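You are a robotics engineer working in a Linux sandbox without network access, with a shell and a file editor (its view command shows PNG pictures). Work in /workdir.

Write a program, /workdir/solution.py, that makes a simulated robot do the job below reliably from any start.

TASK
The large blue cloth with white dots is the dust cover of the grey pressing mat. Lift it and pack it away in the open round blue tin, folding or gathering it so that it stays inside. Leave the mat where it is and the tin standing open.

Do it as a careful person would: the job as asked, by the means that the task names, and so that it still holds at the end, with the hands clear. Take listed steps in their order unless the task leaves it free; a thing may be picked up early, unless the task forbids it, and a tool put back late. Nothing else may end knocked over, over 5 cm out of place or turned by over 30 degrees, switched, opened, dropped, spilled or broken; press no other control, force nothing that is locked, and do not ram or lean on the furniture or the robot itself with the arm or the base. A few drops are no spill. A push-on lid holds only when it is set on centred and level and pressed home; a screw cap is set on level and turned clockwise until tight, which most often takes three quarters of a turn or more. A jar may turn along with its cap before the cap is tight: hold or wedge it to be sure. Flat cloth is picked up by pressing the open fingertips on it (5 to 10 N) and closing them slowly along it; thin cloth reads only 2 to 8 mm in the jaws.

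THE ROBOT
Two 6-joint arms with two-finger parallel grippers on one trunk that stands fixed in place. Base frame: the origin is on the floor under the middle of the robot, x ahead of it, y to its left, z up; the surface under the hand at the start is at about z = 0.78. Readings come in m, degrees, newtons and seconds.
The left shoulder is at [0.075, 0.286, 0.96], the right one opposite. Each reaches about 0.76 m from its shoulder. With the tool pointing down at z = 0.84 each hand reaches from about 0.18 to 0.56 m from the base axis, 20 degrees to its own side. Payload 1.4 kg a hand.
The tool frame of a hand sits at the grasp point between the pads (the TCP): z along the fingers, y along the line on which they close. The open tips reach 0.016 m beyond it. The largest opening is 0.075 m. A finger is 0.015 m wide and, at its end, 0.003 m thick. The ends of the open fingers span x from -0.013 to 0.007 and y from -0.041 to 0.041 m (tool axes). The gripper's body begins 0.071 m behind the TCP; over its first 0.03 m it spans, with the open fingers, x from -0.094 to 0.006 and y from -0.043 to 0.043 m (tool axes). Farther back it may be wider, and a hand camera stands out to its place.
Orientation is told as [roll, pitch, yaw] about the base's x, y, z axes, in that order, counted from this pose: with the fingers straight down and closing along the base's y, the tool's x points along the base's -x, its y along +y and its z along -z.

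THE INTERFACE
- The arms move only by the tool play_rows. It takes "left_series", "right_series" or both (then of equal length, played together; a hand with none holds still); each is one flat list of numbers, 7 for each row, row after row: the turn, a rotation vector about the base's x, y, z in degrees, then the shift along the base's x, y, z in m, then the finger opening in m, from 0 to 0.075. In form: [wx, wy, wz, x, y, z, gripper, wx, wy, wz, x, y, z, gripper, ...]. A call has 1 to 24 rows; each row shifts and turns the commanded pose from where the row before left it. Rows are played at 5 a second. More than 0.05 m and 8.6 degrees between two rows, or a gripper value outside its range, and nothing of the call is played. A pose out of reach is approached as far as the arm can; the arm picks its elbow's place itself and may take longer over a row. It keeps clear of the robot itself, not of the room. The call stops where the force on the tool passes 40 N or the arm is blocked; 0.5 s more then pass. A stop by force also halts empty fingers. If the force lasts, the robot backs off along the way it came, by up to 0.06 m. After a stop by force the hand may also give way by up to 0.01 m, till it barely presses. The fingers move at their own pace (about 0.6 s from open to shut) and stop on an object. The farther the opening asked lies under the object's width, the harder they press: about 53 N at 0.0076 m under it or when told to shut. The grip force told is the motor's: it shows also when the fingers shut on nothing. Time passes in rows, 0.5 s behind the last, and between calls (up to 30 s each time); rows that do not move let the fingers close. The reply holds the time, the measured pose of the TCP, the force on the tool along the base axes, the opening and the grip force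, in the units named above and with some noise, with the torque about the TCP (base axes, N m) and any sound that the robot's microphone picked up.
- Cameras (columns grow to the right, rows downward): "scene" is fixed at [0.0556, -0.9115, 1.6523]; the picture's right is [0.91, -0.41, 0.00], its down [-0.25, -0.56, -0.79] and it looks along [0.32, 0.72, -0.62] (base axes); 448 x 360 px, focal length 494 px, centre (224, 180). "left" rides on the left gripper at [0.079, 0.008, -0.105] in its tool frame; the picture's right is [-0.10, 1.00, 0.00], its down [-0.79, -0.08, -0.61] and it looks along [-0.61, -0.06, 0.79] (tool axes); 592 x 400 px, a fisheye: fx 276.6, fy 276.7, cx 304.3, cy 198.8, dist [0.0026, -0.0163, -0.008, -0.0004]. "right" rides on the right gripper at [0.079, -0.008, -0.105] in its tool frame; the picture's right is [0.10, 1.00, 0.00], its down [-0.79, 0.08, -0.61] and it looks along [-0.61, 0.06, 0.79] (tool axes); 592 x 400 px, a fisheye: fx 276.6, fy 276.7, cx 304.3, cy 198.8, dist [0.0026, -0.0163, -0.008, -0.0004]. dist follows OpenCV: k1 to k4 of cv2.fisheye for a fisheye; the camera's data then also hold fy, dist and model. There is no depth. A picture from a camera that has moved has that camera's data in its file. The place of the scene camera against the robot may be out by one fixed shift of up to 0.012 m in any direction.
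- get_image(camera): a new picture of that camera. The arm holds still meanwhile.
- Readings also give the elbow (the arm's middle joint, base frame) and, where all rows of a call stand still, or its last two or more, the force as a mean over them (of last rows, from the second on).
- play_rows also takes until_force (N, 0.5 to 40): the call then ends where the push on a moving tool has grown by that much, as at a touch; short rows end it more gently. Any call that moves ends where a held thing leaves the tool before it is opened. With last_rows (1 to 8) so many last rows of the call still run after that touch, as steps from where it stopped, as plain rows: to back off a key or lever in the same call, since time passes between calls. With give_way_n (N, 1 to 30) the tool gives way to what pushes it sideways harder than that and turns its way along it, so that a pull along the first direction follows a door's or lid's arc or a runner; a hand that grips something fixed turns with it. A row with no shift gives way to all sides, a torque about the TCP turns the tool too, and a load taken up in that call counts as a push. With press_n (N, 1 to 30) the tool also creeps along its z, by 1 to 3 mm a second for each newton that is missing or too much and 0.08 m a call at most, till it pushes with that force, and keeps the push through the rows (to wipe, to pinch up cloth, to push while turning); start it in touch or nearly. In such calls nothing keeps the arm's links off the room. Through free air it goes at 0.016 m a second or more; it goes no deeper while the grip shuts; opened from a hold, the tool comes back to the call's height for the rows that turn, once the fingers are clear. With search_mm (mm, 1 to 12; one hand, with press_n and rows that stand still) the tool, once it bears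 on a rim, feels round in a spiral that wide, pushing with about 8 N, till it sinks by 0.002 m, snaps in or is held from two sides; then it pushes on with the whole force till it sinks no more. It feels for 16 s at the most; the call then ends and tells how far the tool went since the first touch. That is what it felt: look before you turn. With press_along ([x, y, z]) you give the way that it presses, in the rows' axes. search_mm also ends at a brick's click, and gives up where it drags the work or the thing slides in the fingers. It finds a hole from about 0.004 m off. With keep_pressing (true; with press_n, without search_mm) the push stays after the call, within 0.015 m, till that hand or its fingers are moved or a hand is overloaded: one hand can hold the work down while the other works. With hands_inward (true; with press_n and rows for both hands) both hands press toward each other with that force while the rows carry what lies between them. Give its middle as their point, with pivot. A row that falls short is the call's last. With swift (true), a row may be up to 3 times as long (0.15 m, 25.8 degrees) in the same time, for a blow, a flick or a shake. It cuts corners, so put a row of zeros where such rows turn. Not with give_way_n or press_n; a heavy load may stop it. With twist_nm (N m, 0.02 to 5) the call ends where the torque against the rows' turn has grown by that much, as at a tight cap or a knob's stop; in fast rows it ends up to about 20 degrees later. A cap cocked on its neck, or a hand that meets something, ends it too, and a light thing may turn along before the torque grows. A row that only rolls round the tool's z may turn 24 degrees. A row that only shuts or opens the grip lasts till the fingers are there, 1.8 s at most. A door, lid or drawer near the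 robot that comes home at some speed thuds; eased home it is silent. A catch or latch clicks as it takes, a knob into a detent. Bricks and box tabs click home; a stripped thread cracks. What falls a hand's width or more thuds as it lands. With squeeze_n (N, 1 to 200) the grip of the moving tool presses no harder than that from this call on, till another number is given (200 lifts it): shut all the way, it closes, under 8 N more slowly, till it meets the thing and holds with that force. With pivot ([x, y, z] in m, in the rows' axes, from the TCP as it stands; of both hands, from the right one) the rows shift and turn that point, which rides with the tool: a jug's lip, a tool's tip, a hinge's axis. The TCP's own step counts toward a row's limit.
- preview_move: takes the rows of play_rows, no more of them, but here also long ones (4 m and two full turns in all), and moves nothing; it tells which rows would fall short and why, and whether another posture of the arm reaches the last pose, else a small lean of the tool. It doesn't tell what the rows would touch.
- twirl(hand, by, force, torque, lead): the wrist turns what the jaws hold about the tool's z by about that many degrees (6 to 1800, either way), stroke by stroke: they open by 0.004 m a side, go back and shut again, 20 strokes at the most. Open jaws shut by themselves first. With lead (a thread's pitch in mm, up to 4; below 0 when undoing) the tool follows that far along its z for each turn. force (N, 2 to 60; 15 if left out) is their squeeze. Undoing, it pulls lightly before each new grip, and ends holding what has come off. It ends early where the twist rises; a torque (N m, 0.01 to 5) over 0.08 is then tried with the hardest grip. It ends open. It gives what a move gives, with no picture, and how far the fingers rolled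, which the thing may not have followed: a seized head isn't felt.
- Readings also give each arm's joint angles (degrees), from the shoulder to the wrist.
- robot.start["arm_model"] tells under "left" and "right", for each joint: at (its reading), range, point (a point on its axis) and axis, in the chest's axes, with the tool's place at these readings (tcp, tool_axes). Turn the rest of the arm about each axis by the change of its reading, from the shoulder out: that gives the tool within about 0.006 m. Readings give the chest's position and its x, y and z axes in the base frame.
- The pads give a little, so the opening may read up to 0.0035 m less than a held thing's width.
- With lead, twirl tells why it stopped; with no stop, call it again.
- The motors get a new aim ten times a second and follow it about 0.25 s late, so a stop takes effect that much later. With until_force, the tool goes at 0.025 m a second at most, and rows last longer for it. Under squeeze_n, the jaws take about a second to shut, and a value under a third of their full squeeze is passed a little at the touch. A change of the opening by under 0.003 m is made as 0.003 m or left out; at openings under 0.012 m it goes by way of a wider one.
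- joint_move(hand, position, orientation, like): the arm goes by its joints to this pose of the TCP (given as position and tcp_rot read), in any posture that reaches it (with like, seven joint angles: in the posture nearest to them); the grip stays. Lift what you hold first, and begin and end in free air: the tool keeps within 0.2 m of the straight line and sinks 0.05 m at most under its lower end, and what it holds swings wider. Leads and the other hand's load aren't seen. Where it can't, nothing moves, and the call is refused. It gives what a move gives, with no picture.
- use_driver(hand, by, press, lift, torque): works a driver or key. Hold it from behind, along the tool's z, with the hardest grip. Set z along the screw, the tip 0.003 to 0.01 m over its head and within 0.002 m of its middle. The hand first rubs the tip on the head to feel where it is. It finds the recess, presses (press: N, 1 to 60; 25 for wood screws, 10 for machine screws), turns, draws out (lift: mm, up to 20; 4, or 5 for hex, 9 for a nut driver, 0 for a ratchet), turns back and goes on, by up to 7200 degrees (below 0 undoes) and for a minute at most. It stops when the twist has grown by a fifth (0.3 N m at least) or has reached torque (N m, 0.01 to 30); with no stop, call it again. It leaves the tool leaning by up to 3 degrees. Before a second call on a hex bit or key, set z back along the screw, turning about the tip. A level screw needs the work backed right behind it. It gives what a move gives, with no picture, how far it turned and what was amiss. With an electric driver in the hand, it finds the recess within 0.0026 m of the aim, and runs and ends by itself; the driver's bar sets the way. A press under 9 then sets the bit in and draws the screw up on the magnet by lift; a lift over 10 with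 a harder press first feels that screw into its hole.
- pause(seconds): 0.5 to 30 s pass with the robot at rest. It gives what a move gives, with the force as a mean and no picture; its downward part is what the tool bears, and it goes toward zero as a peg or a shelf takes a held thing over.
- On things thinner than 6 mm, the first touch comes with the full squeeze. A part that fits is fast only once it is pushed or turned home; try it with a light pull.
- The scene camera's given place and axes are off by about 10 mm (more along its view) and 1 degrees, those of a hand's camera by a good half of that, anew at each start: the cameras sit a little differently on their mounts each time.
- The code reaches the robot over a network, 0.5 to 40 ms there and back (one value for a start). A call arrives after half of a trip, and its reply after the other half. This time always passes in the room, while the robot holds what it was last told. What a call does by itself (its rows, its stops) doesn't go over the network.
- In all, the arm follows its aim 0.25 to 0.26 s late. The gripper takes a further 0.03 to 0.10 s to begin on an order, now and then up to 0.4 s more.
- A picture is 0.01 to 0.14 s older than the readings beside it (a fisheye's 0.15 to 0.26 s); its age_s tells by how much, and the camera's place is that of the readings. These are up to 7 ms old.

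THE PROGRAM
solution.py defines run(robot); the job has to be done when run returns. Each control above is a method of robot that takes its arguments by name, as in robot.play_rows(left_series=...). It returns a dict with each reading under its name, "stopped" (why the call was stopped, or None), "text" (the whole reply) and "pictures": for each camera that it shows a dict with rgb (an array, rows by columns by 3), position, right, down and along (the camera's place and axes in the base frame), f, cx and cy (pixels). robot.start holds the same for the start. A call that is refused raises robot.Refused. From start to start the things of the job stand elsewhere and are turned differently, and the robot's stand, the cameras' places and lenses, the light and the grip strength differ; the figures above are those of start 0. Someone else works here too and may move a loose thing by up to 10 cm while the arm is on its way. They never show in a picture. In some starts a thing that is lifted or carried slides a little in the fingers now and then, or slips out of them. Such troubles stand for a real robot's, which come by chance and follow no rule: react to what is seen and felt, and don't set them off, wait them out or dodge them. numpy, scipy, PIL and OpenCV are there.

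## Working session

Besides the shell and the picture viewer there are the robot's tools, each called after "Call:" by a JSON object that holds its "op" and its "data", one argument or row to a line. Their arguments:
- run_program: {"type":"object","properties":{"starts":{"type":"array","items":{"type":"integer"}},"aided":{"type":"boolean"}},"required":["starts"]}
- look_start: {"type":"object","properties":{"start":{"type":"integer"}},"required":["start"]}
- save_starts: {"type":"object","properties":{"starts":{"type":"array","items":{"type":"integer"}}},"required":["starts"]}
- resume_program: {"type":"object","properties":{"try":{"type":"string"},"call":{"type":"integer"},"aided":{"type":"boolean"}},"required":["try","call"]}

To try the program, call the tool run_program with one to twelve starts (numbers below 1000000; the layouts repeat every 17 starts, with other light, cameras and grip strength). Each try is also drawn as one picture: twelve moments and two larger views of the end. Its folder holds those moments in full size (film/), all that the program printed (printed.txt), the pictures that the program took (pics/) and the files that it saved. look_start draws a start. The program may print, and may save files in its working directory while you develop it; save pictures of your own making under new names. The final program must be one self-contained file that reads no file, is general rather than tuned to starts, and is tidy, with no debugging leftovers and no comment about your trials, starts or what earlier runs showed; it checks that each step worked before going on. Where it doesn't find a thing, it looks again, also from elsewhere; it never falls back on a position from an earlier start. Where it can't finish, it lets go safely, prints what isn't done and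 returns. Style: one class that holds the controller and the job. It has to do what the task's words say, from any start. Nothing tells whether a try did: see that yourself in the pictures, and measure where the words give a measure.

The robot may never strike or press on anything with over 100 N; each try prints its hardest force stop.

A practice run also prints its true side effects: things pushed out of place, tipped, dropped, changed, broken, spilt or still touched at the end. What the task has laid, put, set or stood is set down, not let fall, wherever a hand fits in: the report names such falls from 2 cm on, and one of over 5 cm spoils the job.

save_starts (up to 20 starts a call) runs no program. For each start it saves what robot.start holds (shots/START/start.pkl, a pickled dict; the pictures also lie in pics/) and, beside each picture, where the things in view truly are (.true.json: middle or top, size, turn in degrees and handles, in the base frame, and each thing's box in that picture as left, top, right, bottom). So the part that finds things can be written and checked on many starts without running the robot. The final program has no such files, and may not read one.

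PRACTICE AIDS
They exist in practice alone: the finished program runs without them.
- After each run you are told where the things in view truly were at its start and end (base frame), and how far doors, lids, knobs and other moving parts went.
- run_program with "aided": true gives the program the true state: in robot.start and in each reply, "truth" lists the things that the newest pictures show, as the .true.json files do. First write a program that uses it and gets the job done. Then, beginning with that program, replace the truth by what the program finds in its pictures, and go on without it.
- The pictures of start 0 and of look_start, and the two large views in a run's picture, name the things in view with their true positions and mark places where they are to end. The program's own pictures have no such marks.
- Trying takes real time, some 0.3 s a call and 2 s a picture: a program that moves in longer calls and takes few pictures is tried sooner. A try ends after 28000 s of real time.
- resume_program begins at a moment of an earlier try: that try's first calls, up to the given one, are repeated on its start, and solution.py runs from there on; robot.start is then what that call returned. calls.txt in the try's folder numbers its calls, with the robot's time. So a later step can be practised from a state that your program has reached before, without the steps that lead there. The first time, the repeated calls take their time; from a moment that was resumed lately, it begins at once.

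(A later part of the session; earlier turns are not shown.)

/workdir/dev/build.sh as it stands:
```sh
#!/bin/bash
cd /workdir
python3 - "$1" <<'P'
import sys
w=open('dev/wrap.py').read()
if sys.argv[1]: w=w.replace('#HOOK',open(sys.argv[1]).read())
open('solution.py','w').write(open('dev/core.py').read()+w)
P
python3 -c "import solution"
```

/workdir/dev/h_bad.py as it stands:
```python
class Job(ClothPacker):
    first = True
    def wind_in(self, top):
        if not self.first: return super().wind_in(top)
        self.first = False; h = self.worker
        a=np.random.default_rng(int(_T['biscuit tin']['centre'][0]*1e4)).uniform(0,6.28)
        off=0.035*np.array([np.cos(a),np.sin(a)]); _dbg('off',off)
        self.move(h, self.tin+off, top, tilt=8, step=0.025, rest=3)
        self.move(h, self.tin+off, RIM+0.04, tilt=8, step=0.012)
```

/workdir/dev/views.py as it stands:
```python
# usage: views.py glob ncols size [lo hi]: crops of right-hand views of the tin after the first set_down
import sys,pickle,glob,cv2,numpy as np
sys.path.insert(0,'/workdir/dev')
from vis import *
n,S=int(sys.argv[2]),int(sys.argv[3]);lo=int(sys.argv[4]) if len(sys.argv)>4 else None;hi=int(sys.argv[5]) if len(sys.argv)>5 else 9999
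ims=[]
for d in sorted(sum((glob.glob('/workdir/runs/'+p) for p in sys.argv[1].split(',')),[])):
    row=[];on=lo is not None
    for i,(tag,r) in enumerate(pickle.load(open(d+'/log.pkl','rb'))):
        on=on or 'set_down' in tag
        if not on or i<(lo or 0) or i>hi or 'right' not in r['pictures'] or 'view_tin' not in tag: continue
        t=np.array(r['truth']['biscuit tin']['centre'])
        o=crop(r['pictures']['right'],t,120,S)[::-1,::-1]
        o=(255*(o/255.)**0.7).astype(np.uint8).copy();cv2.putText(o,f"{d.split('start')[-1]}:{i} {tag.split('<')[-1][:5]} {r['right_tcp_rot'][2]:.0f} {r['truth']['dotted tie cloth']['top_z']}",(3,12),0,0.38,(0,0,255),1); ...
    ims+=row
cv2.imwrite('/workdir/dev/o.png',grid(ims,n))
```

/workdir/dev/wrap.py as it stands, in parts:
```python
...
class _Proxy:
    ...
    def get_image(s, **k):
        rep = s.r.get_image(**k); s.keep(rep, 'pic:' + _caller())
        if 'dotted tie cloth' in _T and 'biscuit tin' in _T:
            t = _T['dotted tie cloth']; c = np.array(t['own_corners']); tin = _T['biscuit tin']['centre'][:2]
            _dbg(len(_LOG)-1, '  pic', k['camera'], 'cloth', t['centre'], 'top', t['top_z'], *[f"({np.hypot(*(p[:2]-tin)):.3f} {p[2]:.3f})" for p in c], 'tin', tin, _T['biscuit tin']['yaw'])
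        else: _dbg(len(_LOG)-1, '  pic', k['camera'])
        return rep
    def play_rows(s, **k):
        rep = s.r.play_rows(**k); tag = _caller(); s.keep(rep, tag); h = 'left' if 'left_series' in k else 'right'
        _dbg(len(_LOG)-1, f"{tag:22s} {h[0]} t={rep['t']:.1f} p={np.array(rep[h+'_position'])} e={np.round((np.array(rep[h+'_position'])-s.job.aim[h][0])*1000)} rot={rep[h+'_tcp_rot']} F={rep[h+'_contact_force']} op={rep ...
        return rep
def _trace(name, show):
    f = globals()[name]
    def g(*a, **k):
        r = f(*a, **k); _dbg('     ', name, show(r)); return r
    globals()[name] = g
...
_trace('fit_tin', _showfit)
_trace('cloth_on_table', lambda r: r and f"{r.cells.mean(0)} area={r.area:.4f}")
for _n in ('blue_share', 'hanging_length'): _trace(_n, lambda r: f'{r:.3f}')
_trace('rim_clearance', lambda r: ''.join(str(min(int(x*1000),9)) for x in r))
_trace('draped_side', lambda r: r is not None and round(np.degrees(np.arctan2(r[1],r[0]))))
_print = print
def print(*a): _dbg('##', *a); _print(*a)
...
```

```bash
cd /workdir && cat > dev/core.py <<'P'
"""Pack the dotted cloth away in the open round tin.

One hand pinches the cloth in its middle, lifts it and lowers it into the tin on a
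spiral, so that the rim sweeps the corners inward. The other hand's camera watches the
tin and the hanging cloth from the side. The rim is then inspected from three sides,
and whatever cloth still lies on it is drawn in.
"""
from types import SimpleNamespace

import cv2
import numpy as np
from scipy.ndimage import uniform_filter1d
from scipy.spatial.transform import Rotation

# Sizes and heights, in m.
TABLE = 0.78
CLOTH_LEVEL = TABLE + 0.014
TIN_RADIUS = 0.068
TIN_HEIGHT = 0.05
RIM = TABLE + TIN_HEIGHT
CLEAR = RIM + 0.07              # TCP height at which the fingers pass over the tin
HIGHEST = 1.17
FARTHEST = 0.615                # farthest pinch, from the arm's own base axis
SPIRAL = 0.03                   # radius on which the cloth is lowered
OPEN = 0.075
WORK_AREA = (0.16, 0.86, -0.72, 0.72)
CELL = 0.004

# The arm in its own vertical plane.
SHOULDER = (0.02, 0.96)
UPPER_ARM, FOREARM = 0.264, 0.252
WRIST_TO_TCP, TCP_OFFSET = 0.24, 0.044
FINGERS_DOWN = np.diag([-1.0, 1.0, -1.0])

BLUE = 0.28                     # least blueness of cloth and tin
GOOD_FIT = 0.55                 # least score of a tin that counts as seen
HIDDEN = 0.45                   # score of a part of the tin that the cloth hides
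FILLED = 0.3                    # least share of the tin's inside that packed cloth covers
RIM_POINTS = 72

# How far a camera's height (m) and lean (rad) may be from what is known of them.
UNCALIBRATED, CALIBRATED, STANDING = (0.01, 0.06), (0.003, 0.015), (1e-4, 1e-4)


class Setback(Exception):
    """A step did not work out."""


def unit(vector):
    return vector / max(np.linalg.norm(vector), 1e-9)


def circle(count):
    angle = np.linspace(0, 2 * np.pi, count, endpoint=False)
    return np.c_[np.cos(angle), np.sin(angle), np.zeros(count)]


def least_tilt(radius, height, roll=0.0):
    """Least outward tilt of the tool (degrees) that leaves elbow and wrist some room."""
    tilt = np.radians(np.arange(0, 75, 0.25))
    offset = TCP_OFFSET * np.cos(np.radians(roll))
    out = radius - SHOULDER[0] - WRIST_TO_TCP * np.sin(tilt) + offset * np.cos(tilt)
    up = height - SHOULDER[1] + WRIST_TO_TCP * np.cos(tilt) + offset * np.sin(tilt)
    span = np.hypot(out, up)
    bend = (span ** 2 + FOREARM ** 2 - UPPER_ARM ** 2) / (2 * span * FOREARM)
    forearm_slope = np.arctan2(up, out) - np.arccos(np.clip(bend, -1, 1))
    possible = (span < 0.503) & (forearm_slope < tilt)
    return np.degrees(tilt[np.argmax(possible)] if possible.any() else tilt[-1])


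# ---- Pictures

def dot_distance(light, blue):
    """For each pixel, how many pixels away the nearest white dot on blue is."""
    smooth = cv2.GaussianBlur(light, (0, 0), 1.0)
    xx, yy, xy = (cv2.Sobel(smooth, -1, *order) / 4 for order in ((2, 0), (0, 2), (1, 1)))
    least_curvature = -(xx + yy) / 2 - np.hypot((xx - yy) / 2, xy)
    dots = (least_curvature > 0.04) & (cv2.blur(blue, (7, 7)) > 0.25)
    return cv2.distanceTransform((~dots).astype(np.uint8), cv2.DIST_L2, 5)


def make_view(picture, pivot, heading, error):
    """A picture with its colour maps.

    The true camera differs from the told one by `error`: a shift of the scene (x, y, z)
    and a lean about `pivot`, round the level direction `heading` and across it.
    """
    rgb = cv2.GaussianBlur(picture["rgb"].astype(np.float32), (0, 0), 0.8)
    rows, columns = np.indices(rgb.shape[:2])
    valid = np.ones(rgb.shape[:2], bool)
    if picture.get("model") == "fisheye":
        valid = np.hypot(columns - picture["cx"], rows - picture["cy"]) < 1.04 * picture["f"]
    log = np.log(rgb + 8)
    light = log.mean(axis=2)
    tint = log - light[..., None]
    tint -= np.median(tint[valid & (light >= np.median(light[valid]))], axis=0)
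    blue = np.minimum(tint[..., 2] - tint[..., 0], 1.4 * (tint[..., 2] - tint[..., 1]))
    blue[(rgb.min(axis=2) > 180) | ~valid] = 0
    return SimpleNamespace(
        picture=picture, light=light, blue=blue, to_dot=dot_distance(light, blue), valid=valid,
        pivot=pivot, error=error.copy(), position=np.array(picture["position"], float),
        axes=np.array([picture[key] for key in ("right", "down", "along")], float),
        lean_axes=np.array([[heading[0], heading[1], 0], [-heading[1], heading[0], 0]]))


def lean_matrix(view, error):
    return Rotation.from_rotvec(error[..., 3:] @ view.lean_axes).as_matrix()


def project(view, points, error=None):
    """Pixels of base-frame points; with rows of `error`, one row of points for each."""
    error = view.error if error is None else error
    told = (points + error[..., None, :3] - view.pivot) @ lean_matrix(view, error) + view.pivot
    x, y, z = np.moveaxis((told - view.position) @ view.axes.T, -1, 0)
    lens = view.picture
    if lens.get("model") == "fisheye":
        off_axis = np.hypot(x, y) + 1e-9
        angle = np.minimum(np.arctan2(off_axis, z), 1.5)
        scale = angle * np.polyval([*lens["dist"][::-1], 1], angle ** 2) / off_axis
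    else:
        scale = 1 / np.maximum(z, 1e-3)
    return np.stack([lens["cx"] + lens["f"] * scale * x,
                     lens["cy"] + lens.get("fy", lens["f"]) * scale * y], axis=-1).astype(np.float32)


def sample(view, image, points, error=None):
    """Values of `image` at a 2-D array of points; NaN outside the picture."""
    return cv2.remap(image, project(view, points, error), None, cv2.INTER_LINEAR,
                     borderMode=cv2.BORDER_CONSTANT, borderValue=(np.nan,) * 4)


def pixels_per_metre(view, place):
    return view.picture["f"] / np.linalg.norm(view.position - [*place, RIM])


def table_grid(cell, height):
    x, y = np.meshgrid(np.arange(*WORK_AREA[:2], cell), np.arange(*WORK_AREA[2:], cell), indexing="ij")
    return np.dstack([x, y, np.full(x.shape, height)])


# ---- Finding the tin

def feature_maps(view, scale, gap):
    """Lightness, blueness and dottedness, blurred for edges sampled `gap` m to each side."""
    dotted = (view.to_dot < 0.006 * scale).astype(np.float32)
    maps = cv2.GaussianBlur(np.dstack([0.7 * view.light, view.blue, dotted]), (0, 0), 0.5 * gap * scale)
    maps[~view.valid] = np.nan
    return maps


def tin_scores(view, maps, places, errors, gap):
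    """How well tins at `places` explain the outline, near rim and blue wall (up to 1)."""
    outward = circle(48)
    feet = np.c_[places, np.full(len(places), TABLE)]

    def ring(radius, height):
        return sample(view, maps, feet[:, None] + outward * radius + [0, 0, height], errors)

    def blueness(values):
        return np.clip(values[..., 1] / 0.4, 0, 1)

    def unless_hidden(score, values):
        return np.nan_to_num(score + (HIDDEN - score) * values[..., 2], nan=0.1)

    facing = (view.position - feet) @ outward.T - TIN_RADIUS
    near, wall_shows = facing > 0.012, facing > 0.04
    past_rim, within_rim = ring(TIN_RADIUS + gap, TIN_HEIGHT), ring(TIN_RADIUS - gap, TIN_HEIGHT)
    outside = np.where(near[..., None], ring(TIN_RADIUS + gap, 0), past_rim)
    inside = np.where(near[..., None], ring(TIN_RADIUS - gap, 0), within_rim)
    wall = ring(TIN_RADIUS, TIN_HEIGHT / 2)
    step = outside - inside
    outline = np.tanh(np.maximum(step[..., 0] - step[..., 1], 0) / 0.3) - 0.5 * blueness(outside) ** 2
    rim = np.tanh(np.linalg.norm((past_rim - within_rim)[..., :2], axis=-1) / 0.3) * blueness(past_rim)
    total = (unless_hidden(outline, inside) + unless_hidden(rim, past_rim) * near
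             + unless_hidden(blueness(wall), wall) * wall_shows)
    return total.sum(axis=1) / (len(outward) + near.sum(axis=1) + wall_shows.sum(axis=1))


def fit_tin(view, guess, doubt):
    """Fit the tin near `guess`, with the camera's height and lean free by `doubt`."""
    random = np.random.default_rng(0)
    spread = np.array([0.015, 0.015, doubt[0], doubt[1], doubt[1]])
    arm = view.position - view.pivot
    turn = lean_matrix(view, view.error)

    def decode(trials):
        # A trial's first two numbers fix a line of sight; a lean slides the tin along it.
        errors = view.error + np.c_[np.zeros((len(trials), 2)), trials[:, 2:]]
        rims = np.c_[trials[:, :2], np.full(len(trials), RIM)]
        sight = (rims + view.error[:3] - view.pivot) @ turn - arm
        turns = lean_matrix(view, errors)
        eyes, sight = turns @ arm + view.pivot - errors[:, :3], np.einsum("nij,nj->ni", turns, sight)
        return (eyes + sight * ((RIM - eyes[:, 2]) / np.minimum(sight[:, 2], -0.01))[:, None])[:, :2], errors

    mean, covariance = np.array([*guess, 0, 0, 0]), np.diag(spread ** 2)
    scale = pixels_per_metre(view, guess)
    for gap in np.maximum([0.01, 0.006, 0.003, 0.0015], 1.2 / scale):
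        maps = feature_maps(view, scale, gap)
        for _ in range(5):
            trials = random.multivariate_normal(mean, covariance, 300)
            scores = tin_scores(view, maps, *decode(trials), gap)
            scores -= 0.004 * ((trials / spread)[:, 2:] ** 2).sum(axis=1)
            best = trials[np.argsort(-scores)[:40]]
            covariance = 0.3 * covariance + 0.7 * (best - mean).T @ (best - mean) / len(best)
            mean = best.mean(axis=0)
        covariance *= 1.5
    places, errors = decode(mean[None])
    return SimpleNamespace(place=places[0], error=errors[0],
                           score=tin_scores(view, maps, places, errors, gap)[0])


def locate_tin(view, doubt, guess=None):
    """A good fit of the tin near `guess` or else anywhere on the work area, or None."""
    if guess is not None:
        fit = fit_tin(view, guess, doubt)
        if fit.score > GOOD_FIT:
            return fit
    places = table_grid(0.01, TABLE)[..., :2].reshape(-1, 2)
    scores = tin_scores(view, feature_maps(view, 500, 0.01), places, view.error, 0.01)
    fits = []
    for _ in range(3):
        peak = places[np.argmax(scores)]
        scores[np.linalg.norm(places - peak, axis=1) < TIN_RADIUS] = 0
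        fits.append(fit_tin(view, peak, doubt))
    best = max(fits, key=lambda fit: fit.score)
    return best if best.score > GOOD_FIT else None


# ---- Finding the cloth

def blue_mask(view, tin=None, margin=0.0):
    """1 on blue things with their dots, other than the tin; NaN outside the lens."""
    mask = cv2.morphologyEx((view.blue > BLUE).astype(np.uint8), cv2.MORPH_CLOSE, np.ones((5, 5)))
    if tin is not None:
        foot = circle(60) * (TIN_RADIUS + margin) + [*tin, TABLE]
        pixels = project(view, np.r_[foot, foot + [0, 0, TIN_HEIGHT]])
        cv2.fillConvexPoly(mask, cv2.convexHull(np.rint(pixels).astype(np.int32)), 0)
    return np.where(view.valid, mask, np.nan).astype(np.float32)


def blue_share(view, centre, radius):
    """Share of the visible part of a level disc that is blue."""
    radii = radius * np.sqrt(np.linspace(0.02, 1, 12))
    values = sample(view, blue_mask(view), np.asarray(centre) + radii[:, None, None] * circle(24))
    seen = np.isfinite(values)
    return values[seen].mean() if seen.any() else 0.0


def cloth_on_table(view, tin):
    """The largest blue patch beside the tin: its cells and their depth within it, or None."""
    grid = table_grid(CELL, CLOTH_LEVEL)
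    blue = sample(view, blue_mask(view, tin, 0.008), grid) > 0.5
    count, labels, stats, _ = cv2.connectedComponentsWithStats(blue.astype(np.uint8))
    if count < 2:
        return None
    patch = labels == 1 + np.argmax(stats[1:, cv2.CC_STAT_AREA])
    depth = cv2.distanceTransform(patch.astype(np.uint8), cv2.DIST_L2, 3) * CELL
    return SimpleNamespace(cells=grid[patch][:, :2], depth=depth[patch]) if depth.max() > 0.02 else None


def hanging_length(view, grasp, tin):
    """How far the cloth hangs below the point `grasp` in a side view; 0 if none does."""
    across = np.cross(unit((grasp - view.position) * [1, 1, 0]), [0, 0, 1])
    drops, sideways = np.arange(0, 0.42, CELL), np.arange(-0.14, 0.14, CELL)
    sheet = grasp + drops[:, None, None] * [0, 0, -1] + sideways[:, None] * across
    blue = sample(view, blue_mask(view, tin, 0.004), sheet) > 0.5
    _, labels = cv2.connectedComponents(blue.astype(np.uint8))
    at_hand = np.unique(labels[drops < 0.09][:, np.abs(sideways) < 0.07])
    rows = np.isin(labels, at_hand[at_hand > 0]).any(axis=1)
    return drops[rows].max() if rows.any() else 0.0


def round_the_rim(view, tin):
    """All round the rim: the distance (m) to the nearest dot, and whether cloth juts beyond it."""
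    ring = circle(RIM_POINTS)[None]
    to_dot = sample(view, view.to_dot, ring * (TIN_RADIUS - 0.001) + [*tin, RIM - 0.002])[0]
    to_dot = np.nan_to_num(to_dot) / pixels_per_metre(view, tin)
    beyond = sample(view, blue_mask(view, tin, 0.003), ring * (TIN_RADIUS + 0.006) + [*tin, RIM])[0]
    return to_dot, (beyond > 0.5) & (to_dot < 0.012)


def overhanging_side(sightings):
    """Direction of the middle of the longest stretch of rim that has cloth on it, or None.

    Cloth on the rim hides it in every view; cloth within leaves it bare in at least one.
    """
    to_dot, juts = np.max([round_the_rim(*sighting) for sighting in sightings], axis=0)
    covered = (uniform_filter1d(np.minimum(to_dot, 0.01), 3, mode="wrap") < 0.0045) | (juts > 0)
    if not covered.any():
        return None
    sides = circle(RIM_POINTS)[:, :2]
    return sides[np.argmax(np.exp(8 * sides @ sides.T) @ covered)]


class ClothPacker:
    """Controller of both arms, and the job."""

    def __init__(self, robot):
        self.robot = robot
        self.readings = dict(robot.start)
        hands = ("left", "right")
        self.base = {hand: np.array(robot.start["arm_model"][hand]["point"][0][:2]) for hand in hands}
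        self.aim = {hand: self.pose(hand) for hand in hands}
        self.angles = {hand: (0.0, 0.0) for hand in hands}
        self.grip = {hand: OPEN for hand in hands}
        self.error = {camera: np.zeros(5) for camera in (*hands, "scene")}
        self.watcher, self.worker = hands
        self.tin = None
        self.picked_at = None

    # ---- Moving

    def pose(self, hand):
        turn = Rotation.from_euler("xyz", self.readings[hand + "_tcp_rot"], degrees=True)
        return np.array(self.readings[hand + "_position"]), turn.as_matrix() @ FINGERS_DOWN

    def outward(self, hand, place):
        return unit(place[:2] - self.base[hand])

    def ahead(self, roll):
        """The level direction in which the working hand faces at the tin, at this roll."""
        outward = self.outward(self.worker, self.tin)
        return Rotation.from_euler("z", roll, degrees=True).apply([*outward, 0])[:2]

    def radius(self, hand, place):
        return np.linalg.norm(place[..., :2] - self.base[hand], axis=-1)

    def attitude(self, hand, point, tilt, roll):
        """Tool axes: facing outward, rolled, tilted ahead, and tilted outward as reach needs."""
        x, y = self.outward(hand, point)
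        needed = least_tilt(self.radius(hand, point), point[2], roll) - tilt * np.cos(np.radians(roll))
        arm = Rotation.from_euler("ZY", [np.degrees(np.arctan2(y, x)), -max(needed, 0)], degrees=True)
        return (arm * Rotation.from_euler("ZY", [roll, -tilt], degrees=True)).as_matrix() @ FINGERS_DOWN

    def play(self, hand, rows):
        for first in range(0, len(rows), 24):
            series = [float(value) for row in rows[first:first + 24] for value in row]
            try:
                reply = self.robot.play_rows(**{hand + "_series": series})
                self.readings.update(reply)
                trouble = reply["stopped"] or ("out of reach" in reply["text"] and "out of reach")
            except self.robot.Refused as refusal:
                trouble = str(refusal)
            if trouble:
                self.aim[hand] = self.pose(hand)
                raise Setback(f"the {hand} hand's move ended early: {trouble}")

    def follow(self, hand, waypoints, rest=0):
        """Pass through (point, tilt, roll) waypoints, then stand for `rest` rows."""
        point, axes = self.aim[hand]
        rows = []
        for next_point, tilt, roll in waypoints:
            next_axes = self.attitude(hand, next_point, tilt, roll)
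            turn = Rotation.from_matrix(next_axes @ axes.T).as_rotvec(degrees=True)
            shift = next_point - point
            count = int(max(np.linalg.norm(shift) / 0.049, np.linalg.norm(turn) / 8.4)) + 1
            rows += [[*(turn / count), *(shift / count), self.grip[hand]]] * count
            point, axes = next_point, next_axes
        self.aim[hand], self.angles[hand] = (point, axes), waypoints[-1][1:]
        self.play(hand, rows + [[0] * 6 + [self.grip[hand]]] * rest)

    def move(self, hand, place, height, tilt=0.0, roll=0.0, step=0.04, rest=0):
        """Go in a straight line, by `step` a row."""
        start = np.array([*self.aim[hand][0], *self.angles[hand]])
        change = np.array([*place, height, tilt, roll]) - start
        count = int(max(np.linalg.norm(change[:3]) / step, abs(change[3]) / 6, abs(change[4]) / 7)) + 1
        stages = [start + change * index / count for index in range(1, count + 1)]
        self.follow(hand, [(stage[:3], stage[3], stage[4]) for stage in stages], rest)

    def rise(self, height=CLEAR):
        point = self.aim[self.worker][0]
        if point[2] < height:
            self.move(self.worker, point[:2], height, *self.angles[self.worker], step=0.025)

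    def set_grip(self, *openings):
        self.grip[self.worker] = openings[-1]
        self.play(self.worker, [[0] * 6 + [opening] for opening in openings])

    # ---- Looking

    def look(self, camera):
        reply = self.robot.get_image(camera=camera)
        self.readings.update(reply)
        picture = reply["pictures"][camera]
        if camera == "scene":
            return make_view(picture, np.array(picture["position"]), (1, 0), self.error[camera])
        tcp = self.pose(camera)[0]
        return make_view(picture, tcp, self.outward(camera, tcp), self.error[camera])

    def sweep(self):
        """Views of the work area from ever other places."""
        yield self.look("scene")
        hand = self.worker
        for inward in (20, -20, 50):
            azimuth = np.radians(inward) * -np.sign(self.base[hand][1])
            self.rise()
            place = self.base[hand] + 0.24 * np.array([np.cos(azimuth), np.sin(azimuth)])
            self.move(hand, place, 1.03, tilt=15, rest=2)
            yield self.look(hand)
        yield self.look(self.watcher)
        yield self.look("scene")

    def find_tin(self):
        for view in self.sweep():
            fit = locate_tin(view, UNCALIBRATED if view.picture.get("model") == "fisheye" else CALIBRATED)
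            if fit:
                self.tin = fit.place
                return
        raise Setback("the tin is nowhere to be seen")

    def view_tin(self, roll):
        """A view of the tin from close above, and the tin's place as that view shows it."""
        hand = self.worker
        self.grip[hand] = OPEN
        for _ in range(4):
            self.rise()
            self.move(hand, self.tin - 0.04 * self.ahead(roll), RIM + 0.1, tilt=20, roll=roll, rest=2)
            view = self.look(hand)
            calibrated = self.error[hand].any()
            fit = locate_tin(view, CALIBRATED if calibrated else UNCALIBRATED, self.tin)
            if fit and np.linalg.norm(fit.place - self.tin) < 0.025:
                view.error = self.error[hand] = fit.error
                return view, fit.place
            if fit:
                self.tin = fit.place
            elif calibrated and blue_share(view, [*self.tin, RIM], TIN_RADIUS) > 0.5:
                return view, self.tin
            else:
                self.find_tin()
        raise Setback("the tin can't be measured from above")

    def survey(self):
        """View the tin from three sides; the mean place is free of the camera's own offset."""
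        for _ in range(3):
            first = 100 if self.angles[self.worker][1] > 0 else -100
            sightings = [self.view_tin(roll) for roll in (first, 0, -first)]
            places = np.array([place for _, place in sightings])
            if np.linalg.norm(places - places.mean(axis=0), axis=1).max() < 0.022:
                self.tin = places.mean(axis=0)
                return sightings
        raise Setback("the tin does not stay in its place")

    def post_watcher(self):
        """Aim the other hand's camera at the tin and match it to the working hand's measure."""
        hand = self.watcher
        for height in (1.05, 1.08, 1.02):
            self.move(hand, self.base[hand] + 0.28 * self.outward(hand, self.tin), height, tilt=50, rest=2)
            self.survey()
            self.error[hand] = np.zeros(5)
            fit = locate_tin(self.look(hand), UNCALIBRATED)
            if fit and np.linalg.norm(fit.place - self.tin) < 0.08:
                self.error[hand] = fit.error + [*(fit.place - self.tin), 0, 0, 0]
                return
        raise Setback("the tin can't be seen from the side")

    def tin_has_moved(self):
        """Check the tin's place from the side, and take over a new one."""
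        fit = locate_tin(self.look(self.watcher), STANDING, self.tin)
        moved = fit is not None and np.linalg.norm(fit.place - self.tin) > 0.012
        if moved:
            self.tin = fit.place
        return moved

    def find_cloth(self):
        """Map the cloth that lies outside the tin, from a place that shows all of it."""
        hand = self.worker
        for view in self.sweep():
            patch = cloth_on_table(view, self.tin)
            for _ in range(3):
                if patch is None:
                    break
                expected = patch.cells.mean(axis=0)
                radius = np.clip(self.radius(hand, expected) - 0.2, 0.2, 0.5)
                self.move(hand, self.base[hand] + radius * self.outward(hand, expected), 1.01, tilt=24, rest=2)
                patch = cloth_on_table(self.look(hand), self.tin)
                if patch is not None and np.linalg.norm(patch.cells.mean(axis=0) - expected) < 0.06:
                    return patch
        raise Setback("the cloth is nowhere to be seen")

    def holds_cloth(self):
        if self.readings[self.worker + "_opening"] > 0.001:
            return True
        under_tips = self.pose(self.worker)[0] - [0, 0, 0.03]
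        return blue_share(self.look(self.worker), under_tips, 0.012) > 0.4

    # ---- The job

    def pinch(self, place):
        """Press the open fingertips on the cloth and close them slowly."""
        hand = self.worker
        tilt = max(10, least_tilt(self.radius(hand, place), RIM))
        self.grip[hand] = OPEN
        self.move(hand, place, CLEAR - 0.02, tilt, rest=1)
        if blue_share(self.look(hand), [*place, CLOTH_LEVEL], 0.025) < 0.4:
            raise Setback("the cloth is not under the fingers")
        # The joints are soft: an aim some way under the surface makes the push.
        self.move(hand, place, TABLE + 0.005, tilt, step=0.015, rest=1)
        self.move(hand, place, np.clip(self.pose(hand)[0][2] - 0.035, TABLE - 0.02, TABLE), tilt, rest=1)
        self.picked_at = place
        self.set_grip(0.06, 0.045, 0.03, 0.015, 0.0)

    def pick(self):
        """Take the cloth from the table, near its middle."""
        hand = self.worker
        patch = self.find_cloth()
        middle = patch.cells.mean(axis=0)
        cost = (np.linalg.norm(patch.cells - middle, axis=1)
                + 5 * np.maximum(0.02 - patch.depth, 0)
                + 5 * np.maximum(0.135 - np.linalg.norm(patch.cells - self.tin, axis=1), 0)
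                + 20 * np.maximum(self.radius(hand, patch.cells) - FARTHEST - 0.012, 0))
        spot = patch.cells[np.argmin(cost)]
        if self.radius(hand, spot) > FARTHEST + 0.03:
            raise Setback("the cloth is out of reach")
        radius = min(self.radius(hand, spot) - 0.012, FARTHEST)
        self.pinch(self.base[hand] + radius * self.outward(hand, spot))

    def lift(self):
        """Raise the cloth until it hangs clear of the rim's level; return the hand's height."""
        hand = self.worker
        outward = self.outward(hand, self.picked_at)
        place = self.base[hand] + min(self.radius(hand, self.picked_at), 0.56) * outward
        self.move(hand, (place + self.picked_at) / 2, CLEAR, *self.angles[hand], step=0.02)
        height = RIM + 0.21
        while True:
            self.move(hand, place, height, tilt=20, step=0.03, rest=2)
            if not self.holds_cloth():
                raise Setback("the cloth is not in the fingers")
            grasp = self.pose(hand)[0]
            short = RIM + 0.01 - (grasp[2] - hanging_length(self.look(self.watcher), grasp, self.tin))
            if short <= 0 or height >= HIGHEST:
                return height
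            height = min(height + short + 0.01, HIGHEST)

    def circle_down(self, top, bottom):
        """One turn round the tin's axis."""
        points = [np.array([*(self.tin - SPIRAL * self.ahead(360 * part)), top + (bottom - top) * part])
                  for part in np.arange(1, 13) / 12]
        self.follow(self.worker, [(point, 8.0, 0.0) for point in points])

    def wind_in(self, top):
        """Lower the cloth on a spiral; begin it anew if the tin has been moved."""
        levels = np.linspace(top, RIM + 0.02, int((top - RIM) / 0.03) + 1)
        for _ in range(3):
            self.tin_has_moved()
            self.move(self.worker, self.tin - SPIRAL * self.ahead(0), top, tilt=8, step=0.025)
            for upper, lower in zip(levels, levels[1:]):
                if self.tin_has_moved():
                    self.rise(top)
                    break
                self.circle_down(upper, lower)
                if not self.holds_cloth():
                    raise Setback("the cloth has slipped out of the fingers")
            else:
                return
        raise Setback("the tin does not stay in its place")

    def set_down(self):
        hand = self.worker
        middle = self.tin - 0.008 * self.ahead(0)
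        self.move(hand, middle, RIM + 0.015, tilt=8, step=0.02)
        self.move(hand, middle, TABLE + 0.025, tilt=8, step=0.012)
        self.set_grip(0.03)
        self.picked_at = None
        self.rise()

    def reach_in(self, offset, height, roll, opening):
        """Lower the fingers into the tin, tilted so that their wedges stand evenly on the tips."""
        hand = self.worker
        self.grip[hand] = opening
        self.move(hand, self.tin - 0.008 * self.ahead(roll) + offset, CLEAR, 17, roll)
        if self.tin_has_moved():
            raise Setback("the tin has been moved")
        self.move(hand, self.aim[hand][0][:2], height, 17, roll, step=0.018, rest=1)

    def pat(self, roll):
        """Push the folds down with the open fingertips."""
        self.reach_in(0, TABLE + 0.022, roll, 0.055)
        self.rise()

    def tuck(self, side):
        """Pinch the cloth inside the wall and draw it across, so that its overhang follows."""
        hand = self.worker
        roll = (np.degrees(np.arctan2(side @ self.ahead(90), side @ self.ahead(0))) + 90) % 180 - 90
        self.reach_in(0.03 * side, TABLE + 0.012, roll, 0.04)
        self.set_grip(0.025, 0.012, 0.0)
        across = self.aim[hand][0][:2] - 0.058 * side
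        self.rise(TABLE + 0.045)
        self.move(hand, across, TABLE + 0.045, *self.angles[hand], step=0.012)
        self.move(hand, across, TABLE + 0.025, *self.angles[hand], step=0.012)
        self.set_grip(0.03)
        self.rise()
        self.pat(roll - 80 if roll > 0 else roll + 80)

    def let_go(self):
        """Lay down what the hand still holds where it was taken, open the hand and raise it."""
        hand = self.worker
        if self.picked_at is not None and self.holds_cloth():
            self.rise(RIM + 0.21)
            self.move(hand, self.picked_at, self.aim[hand][0][2], tilt=10, step=0.025)
            self.move(hand, self.picked_at, TABLE + 0.045, tilt=10, step=0.015)
        self.picked_at = None
        self.set_grip(0.04)
        self.rise()

    def prepare(self):
        self.find_tin()
        if self.radius(self.watcher, self.tin) < self.radius(self.worker, self.tin):
            self.watcher, self.worker = self.worker, self.watcher
        self.post_watcher()

    def carry_in(self):
        self.pick()
        self.wind_in(self.lift())
        self.set_down()
        self.pat(80)

    def pack(self):
        """Look at the tin and do what is still missing, until nothing is."""
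        for _ in range(12):
            sightings = self.survey()
            filled = np.mean([blue_share(view, [*place, TABLE + 0.025], 0.05) for view, place in sightings])
            side = overhanging_side(sightings)
            if filled < FILLED:
                self.carry_in()
            elif side is not None:
                self.tuck(side)
            else:
                return
        raise Setback("some of the cloth stays on the rim")

    def withdraw(self):
        hand = self.worker
        self.let_go()
        self.move(hand, self.base[hand] + [0.24, 0], 1.02, tilt=10)

    def attempt(self, step, tries):
        """Run a step until it works, letting go after each setback; return what is amiss."""
        problem = None
        for _ in range(tries):
            try:
                if problem is not None:
                    self.let_go()
                step()
                return None
            except Setback as setback:
                print(f"{step.__name__}: {setback}")
                problem = setback
        return problem

    def run(self):
        problem = self.attempt(self.prepare, 3) or self.attempt(self.pack, 8)
        self.attempt(self.withdraw, 3)
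        print(f"Not done: the cloth is not packed in the tin ({problem})." if problem
              else "The cloth is packed in the tin.")


def run(robot):
    ClothPacker(robot).run()
P
python3 - <<'P'
w=open('/workdir/dev/wrap.py').read()
w=w.replace("_trace('rim_clearance', lambda r: ''.join(str(min(int(x*1000),9)) for x in r))\n_trace('draped_side',","_trace('round_the_rim', lambda r: ''.join('#' if j else str(min(int(x*1000),9)) for x,j in zip(*r)))\n_trace('overhanging_side',")
w=w.replace('area={r.area:.4f}','area={len(r.cells)*CELL**2:.4f}')
open('/workdir/dev/wrap.py','w').write(w)
P
bash dev/build.sh dev/h_bad.py
```

```text
(no output)
```

Call:
{"op": "run_program", "data": {
  "starts": [13,3,9,12],
  "aided": true
}}

```text
start 13: the program ran to its end; ended at 132 s after 64 calls; force stops 0; side effects: none; picture: runs/012_start13/film.png
truly, at the start (base frame, m): dotted tie cloth middle [0.574, -0.023, 0.793], its own corners [[0.425, 0.094, 0.793], [0.429, -0.129, 0.793], [0.709, -0.128, 0.793], [0.705, 0.094, 0.796]], 100% lying open; biscuit tin middle [0.426, -0.399, 0.805], turned 15.0 degrees; paper ball middle [0.325, 0.29, 0.792], turned -38.0 degrees; paper ball middle [0.395, 0.362, 0.789], turned -83.0 degrees
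truly, at the end (base frame, m): dotted tie cloth middle [0.417, -0.378, 0.799], its own corners [[0.376, -0.438, 0.825], [0.367, -0.388, 0.785], [0.453, -0.419, 0.785], [0.458, -0.391, 0.784]], 19% lying open; biscuit tin middle [0.426, -0.399, 0.805], turned 15.0 degrees; paper ball middle [0.325, 0.29, 0.792], turned -38.0 degrees; paper ball middle [0.395, 0.362, 0.789], turned -83.0 degrees
truly, parts that move: iron heat dial turns from 0 (shut) to 270 (open) degrees: 0 at the start, 0 to 0 on the way, 0 at the end
The cloth is packed in the tin.

start 3: the program ran to its end; ended at 161 s after 83 calls; force stops 0; side effects: none; picture: runs/012_start3/film.png
truly, at the start (base frame, m): dotted tie cloth middle [0.574, 0.027, 0.793], its own corners [[0.425, 0.144, 0.793], [0.429, -0.079, 0.793], [0.709, -0.078, 0.793], [0.705, 0.144, 0.796]], 100% lying open; biscuit tin middle [0.446, -0.392, 0.805], turned -86.0 degrees; paper ball middle [0.325, 0.34, 0.792], turned -38.0 degrees; paper ball middle [0.396, 0.412, 0.789], turned -83.0 degrees
truly, at the end (base frame, m): dotted tie cloth middle [0.443, -0.405, 0.798], its own corners [[0.459, -0.33, 0.796], [0.416, -0.401, 0.786], [0.435, -0.431, 0.784], [0.46, -0.332, 0.837]], 20% lying open; biscuit tin middle [0.446, -0.392, 0.805], turned -86.0 degrees; paper ball middle [0.325, 0.34, 0.792], turned -38.0 degrees
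truly, parts that move: iron heat dial turns from 0 (shut) to 270 (open) degrees: 0 at the start, 0 to 0 on the way, 0 at the end
The cloth is packed in the tin.

start 9: the program ran to its end; ended at 237 s after 121 calls; force stops 0; side effects: none; picture: runs/012_start9/film.png
truly, at the start (base frame, m): dotted tie cloth middle [0.575, 0.077, 0.793], its own corners [[0.425, 0.194, 0.793], [0.429, -0.029, 0.793], [0.709, -0.028, 0.793], [0.706, 0.194, 0.796]], 100% lying open; biscuit tin middle [0.499, -0.192, 0.805], turned -105.0 degrees; paper ball middle [0.325, 0.39, 0.792], turned -38.0 degrees; pressing mat middle [0.59, 0.08, 0.786], turned -90.0 degrees
truly, at the end (base frame, m): dotted tie cloth middle [0.422, -0.217, 0.801], its own corners [[0.402, -0.189, 0.785], [0.412, -0.258, 0.785], [0.429, -0.275, 0.785], [0.508, -0.201, 0.809]], 18% lying open; biscuit tin middle [0.446, -0.213, 0.805], turned -105.0 degrees; paper ball middle [0.325, 0.39, 0.792], turned -38.0 degrees; pressing mat middle [0.59, 0.08, 0.786], turned -90.0 degrees
truly, parts that move: iron heat dial turns from 0 (shut) to 270 (open) degrees: 0 at the start, 0 to 0 on the way, 0 at the end
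pack: the tin has been moved
pack: the tin has been moved
The cloth is packed in the tin.

start 12: the program ran to its end; ended at 172 s after 87 calls; force stops 0; side effects: none; picture: runs/012_start12/film.png
truly, at the start (base frame, m): dotted tie cloth middle [0.575, 0.077, 0.793], its own corners [[0.425, 0.194, 0.793], [0.429, -0.029, 0.793], [0.709, -0.028, 0.793], [0.706, 0.194, 0.796]], 100% lying open; biscuit tin middle [0.51, -0.213, 0.805], turned 158.0 degrees; paper ball middle [0.325, 0.39, 0.792], turned -38.0 degrees; pressing mat middle [0.59, 0.08, 0.786], turned -90.0 degrees
truly, at the end (base frame, m): dotted tie cloth middle [0.517, -0.202, 0.801], its own corners [[0.494, -0.24, 0.785], [0.546, -0.25, 0.785], [0.558, -0.25, 0.81], [0.555, -0.169, 0.785]], 20% lying open; biscuit tin middle [0.51, -0.213, 0.805], turned 158.0 degrees; paper ball middle [0.325, 0.39, 0.792], turned -38.0 degrees; pressing mat middle [0.59, 0.08, 0.786], turned -90.0 degrees
truly, parts that move: iron heat dial turns from 0 (shut) to 270 (open) degrees: 0 at the start, 0 to 0 on the way, 0 at the end
The cloth is packed in the tin.
```

```bash
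cd /workdir && grep -E "pic |##|overhanging|reach_in|tuck|set_down" runs/012_start9/dbg.txt | sed -E 's/cloth \[[^]]*\] //; s/\([0-9. ]*\) //g; s/ e=\[[^]]*\]//; s/ rot=\[[^]]*\]//' | cut -c1-140 | head -90
```

```text
1   pic scene top 0.796 tin [0.499, -0.192] -105.0
4   pic right top 0.796 tin [0.499, -0.192] -105.0
6   pic right top 0.796 tin [0.499, -0.192] -105.0
8   pic right top 0.796 tin [0.499, -0.192] -105.0
9   pic scene top 0.796 tin [0.499, -0.192] -105.0
11   pic right top 0.796 tin [0.499, -0.192] -105.0
12   pic left top 0.796 tin [0.499, -0.192] -105.0
14   pic right top 0.796 tin [0.499, -0.192] -105.0
16   pic right top 0.796 tin [0.499, -0.192] -105.0
18   pic right top 0.796 tin [0.499, -0.192] -105.0
      overhanging_side False
19   pic scene top 0.796 tin [0.499, -0.192] -105.0
21   pic right top 0.796 tin [0.499, -0.192] -105.0
23   pic right top 0.796 tin [0.499, -0.192] -105.0
29   pic left top 1.013 tin [0.499, -0.192] -105.0
32 set_down<carry_in      r t=66.4 p=[ 0.4906 -0.1892  0.8426] F=[8.3, 1.7, 0.2] op=0.0022 ff=47.0 
33 set_down<carry_in      r t=67.8 p=[ 0.4915 -0.1892  0.8142] F=[0.4, -0.2, 3.0] op=0.0022 ff=46.6 
34 set_grip<set_down      r t=68.7 p=[ 0.4904 -0.1896  0.8115] F=[-1.9, -0.6, 1.4] op=0.0301 ff=0.0 
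35 rise<set_down          r t=70.0 p=[ 0.4867 -0.1915  0.8926] F=[1.3, 0.4, -2.2] op=0.0301 ff=0.1 
36 reach_in<pat           r t=73.0 p=[ 0.4956 -0.1935  0.9018] F=[-7.3, -1.5, -2.5] op=0.055 ff=0.1 
37   pic left top 0.845 tin [0.499, -0.192] -105.0
38 reach_in<pat           r t=75.3 p=[ 0.4993 -0.193   0.8106] F=[0.9, 0.2, 4.4] op=0.055 ff=0.0 
41   pic right top 0.842 tin [0.499, -0.192] -105.0
43   pic right top 0.842 tin [0.499, -0.192] -105.0
45   pic right top 0.842 tin [0.499, -0.192] -105.0
      round_the_rim ####2002111469999999999999999999999999999873041###211302050223131313####
      round_the_rim 2##########358999999999999999999999755486424441238978762#####30202022120
      round_the_rim ############59999999999999999999999989986563369999999952######212232220#
      overhanging_side -15
46 reach_in<tuck          r t=91.8 p=[ 0.5161 -0.19    0.8959] F=[6.3, 2.0, 1.6] op=0.04 ff=0.0 
47   pic left top 0.842 tin [0.499, -0.192] -105.0
48 reach_in<tuck          r t=94.3 p=[ 0.5158 -0.1903  0.8099] F=[-1.3, -0.3, 6.8] op=0.0397 ff=0.1 
49 set_grip<tuck          r t=97.1 p=[ 0.5183 -0.19    0.808 ] F=[-2.6, -0.8, 5.9] op=0.0035 ff=51.1 
50 rise<tuck              r t=98.0 p=[ 0.5123 -0.1915  0.8181] F=[0.7, 0.0, -1.5] op=0.0035 ff=50.7 
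51 tuck                   r t=99.7 p=[ 0.465  -0.1768  0.8208] F=[9.1, 2.4, -1.4] op=0.0035 ff=50.8 
52 tuck                   r t=100.6 p=[ 0.4667 -0.175   0.8138] F=[0.0, -0.4, 2.4] op=0.0035 ff=50.2 
53 set_grip<tuck          r t=106.2 p=[ 0.4663 -0.1752  0.8134] F=[-1.2, -0.1, 1.7] op=0.0304 ff=0.0 
54 rise<tuck              r t=107.5 p=[ 0.4579 -0.1774  0.891 ] F=[0.3, -0.6, -4.5] op=0.0304 ff=0.0 
55 reach_in<pat           r t=110.5 p=[ 0.4923 -0.1921  0.9017] F=[-0.9, 0.3, 0.8] op=0.0554 ff=0.0 
56   pic left top 0.837 tin [0.499, -0.192] -105.0
57 reach_in<pat           r t=112.8 p=[ 0.4942 -0.192   0.8103] F=[1.4, 0.7, 2.5] op=0.0554 ff=0.1 
60   pic right top 0.835 tin [0.499, -0.192] -105.0
62   pic right top 0.835 tin [0.499, -0.192] -105.0
64   pic right top 0.835 tin [0.499, -0.192] -105.0
      round_the_rim 51###0##0023213555568999999999998799986745545465645799799736245064254463
      round_the_rim 212#####2137587683543642226558437988875466576574589999999999999999999523
      overhanging_side 20
65 reach_in<tuck          r t=130.0 p=[ 0.5172 -0.1808  0.902 ] F=[-8.9, -1.5, -0.8] op=0.04 ff=0.2 
66   pic left top 0.835 tin [0.499, -0.192] -105.0
67 reach_in<tuck          r t=132.7 p=[ 0.5213 -0.1808  0.8078] F=[0.7, 0.6, 6.9] op=0.04 ff=0.0 
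68 set_grip<tuck          r t=135.2 p=[ 0.5233 -0.1778  0.8074] F=[-2.5, 0.6, 5.4] op=0.0019 ff=51.3 
69 rise<tuck              r t=136.2 p=[ 0.5191 -0.1794  0.8175] F=[-1.1, 0.8, -1.8] op=0.0019 ff=50.3 
70 tuck                   r t=137.9 p=[ 0.478  -0.1948  0.8253] F=[1.4, 1.3, -0.9] op=0.0019 ff=50.4 
71 tuck                   r t=138.9 p=[ 0.4782 -0.1946  0.8175] F=[1.2, 0.8, 3.8] op=0.0019 ff=50.7 
72 set_grip<tuck          r t=139.8 p=[ 0.4725 -0.1964  0.8145] F=[-0.8, 0.3, 1.9] op=0.0298 ff=0.0 
73 rise<tuck              r t=141.2 p=[ 0.4604 -0.1994  0.8933] F=[-0.9, 0.2, -3.3] op=0.0298 ff=0.0 
74 reach_in<pat           r t=144.2 p=[ 0.4922 -0.1828  0.9027] F=[-9.0, -3.2, -2.5] op=0.055 ff=0.2 
75   pic left top 0.843 tin [0.468, -0.206] -105.0
## pack: the tin has been moved
78   pic right top 0.843 tin [0.468, -0.206] -105.0
80   pic right top 0.843 tin [0.468, -0.206] -105.0
82   pic right top 0.843 tin [0.468, -0.206] -105.0
      round_the_rim 1##124357573313602555543067535558997666446456453369998866789999999999985
      round_the_rim 42##54599999999999999999999988963025537332637459999999999999999999999985
      overhanging_side 15
83 reach_in<tuck          r t=160.2 p=[ 0.4859 -0.2001  0.9026] F=[-4.3, -1.8, -0.6] op=0.04 ff=0.0 
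84   pic left top 0.843 tin [0.468, -0.206] -105.0
85 reach_in<tuck          r t=162.7 p=[ 0.49   -0.1985  0.8087] F=[-2.4, -0.6, 7.2] op=0.0397 ff=0.0 
86 set_grip<tuck          r t=173.8 p=[ 0.4921 -0.195   0.8072] F=[-2.9, -0.7, 4.5] op=0.0029 ff=8.4 
87 rise<tuck              r t=174.8 p=[ 0.4849 -0.1972  0.8154] F=[0.3, 0.6, -3.4] op=0.0026 ff=8.4 
88 tuck                   r t=176.4 p=[ 0.4547 -0.2055  0.8311] F=[6.1, 2.7, -0.2] op=0.0026 ff=8.4 
89 tuck                   r t=177.3 p=[ 0.4512 -0.2065  0.8185] F=[1.0, 0.7, 3.6] op=0.0026 ff=8.2 
90 set_grip<tuck          r t=178.3 p=[ 0.4397 -0.2094  0.8135] F=[-0.7, -0.1, 2.2] op=0.0294 ff=0.1 
91 rise<tuck              r t=179.6 p=[ 0.4282 -0.2123  0.8936] F=[-0.8, -0.4, -2.2] op=0.0298 ff=0.1 
92 reach_in<pat           r t=182.6 p=[ 0.4619 -0.1985  0.9014] F=[-9.3, -3.0, -1.9] op=0.0547 ff=0.0 
93   pic left top 0.843 tin [0.449, -0.212] -105.0
## pack: the tin has been moved
96   pic right top 0.843 tin [0.449, -0.212] -105.0
98   pic right top 0.843 tin [0.449, -0.212] -105.0
100   pic right top 0.843 tin [0.449, -0.212] -105.0
      round_the_rim 0##546999999999999999999999999962246456478547445599996436999999999999754
      overhanging_side 5
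101 reach_in<tuck          r t=198.4 p=[ 0.4666 -0.2084  0.9004] F=[-7.4, -3.1, -1.8] op=0.0397 ff=0.0 
102   pic left top 0.843 tin [0.449, -0.212] -105.0
103 reach_in<tuck          r t=200.9 p=[ 0.4728 -0.2058  0.8071] F=[1.1, -0.5, 7.9] op=0.0397 ff=0.2 
104 set_grip<tuck          r t=208.0 p=[ 0.4749 -0.2031  0.8072] F=[-3.5, -0.7, 7.0] op=0.0026 ff=11.3 
105 rise<tuck              r t=209.1 p=[ 0.4713 -0.2037  0.8194] F=[7.2, 0.7, -2.8] op=0.0026 ff=9.7 
106 tuck                   r t=210.7 p=[ 0.415  -0.2118  0.825 ] F=[5.7, 1.6, -0.3] op=0.0026 ff=10.8 
107 tuck                   r t=211.6 p=[ 0.4175 -0.2101  0.8132] F=[2.4, 0.9, 3.8] op=0.0026 ff=10.3 
108 set_grip<tuck          r t=212.6 p=[ 0.4174 -0.2101  0.813 ] F=[-0.2, 0.1, 4.0] op=0.0304 ff=0.0 
```

```bash
cd /workdir && python3 dev/views.py '012_start9,012_start3' 6 200; for s in 3 9; do echo == $s; grep -E "round_the|overhanging" runs/012_start$s/dbg.txt | tail -8; done
```

```text
== 3
      round_the_rim ##############3899999999999999999999999999976601233047337135122544754352
      round_the_rim ############2799999999999999997062422475365479999999999999999999964422##
      round_the_rim #######152043658999999999999999999999999999999999999999999999999974220##
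      overhanging_side 20
      round_the_rim 877978999745648654799999999989999999999999999999999999999999999999999999
      round_the_rim 320404231453344557999999999999715105344720357866989999999999999999996686
      round_the_rim 622412142334241579999999999999999999999999967523324355446644553676579997
      overhanging_side False
== 9
      round_the_rim #20444765634524674364164338757677896565455465563477543344799999999999631
      round_the_rim 0##546999999999999999999999999962246456478547445599996436999999999999754
      round_the_rim 222138999999999999999999999997887999974356556565698456663763642334568514
      overhanging_side 5
      round_the_rim 999999999999999999999999999987447899976744657544575784576747999999999999
      round_the_rim 999999999999999999999999999668878833566263335236989999999999999999999999
      round_the_rim 999999999999977353145444210667878886565355463442489987889999999999999999
      overhanging_side False
```

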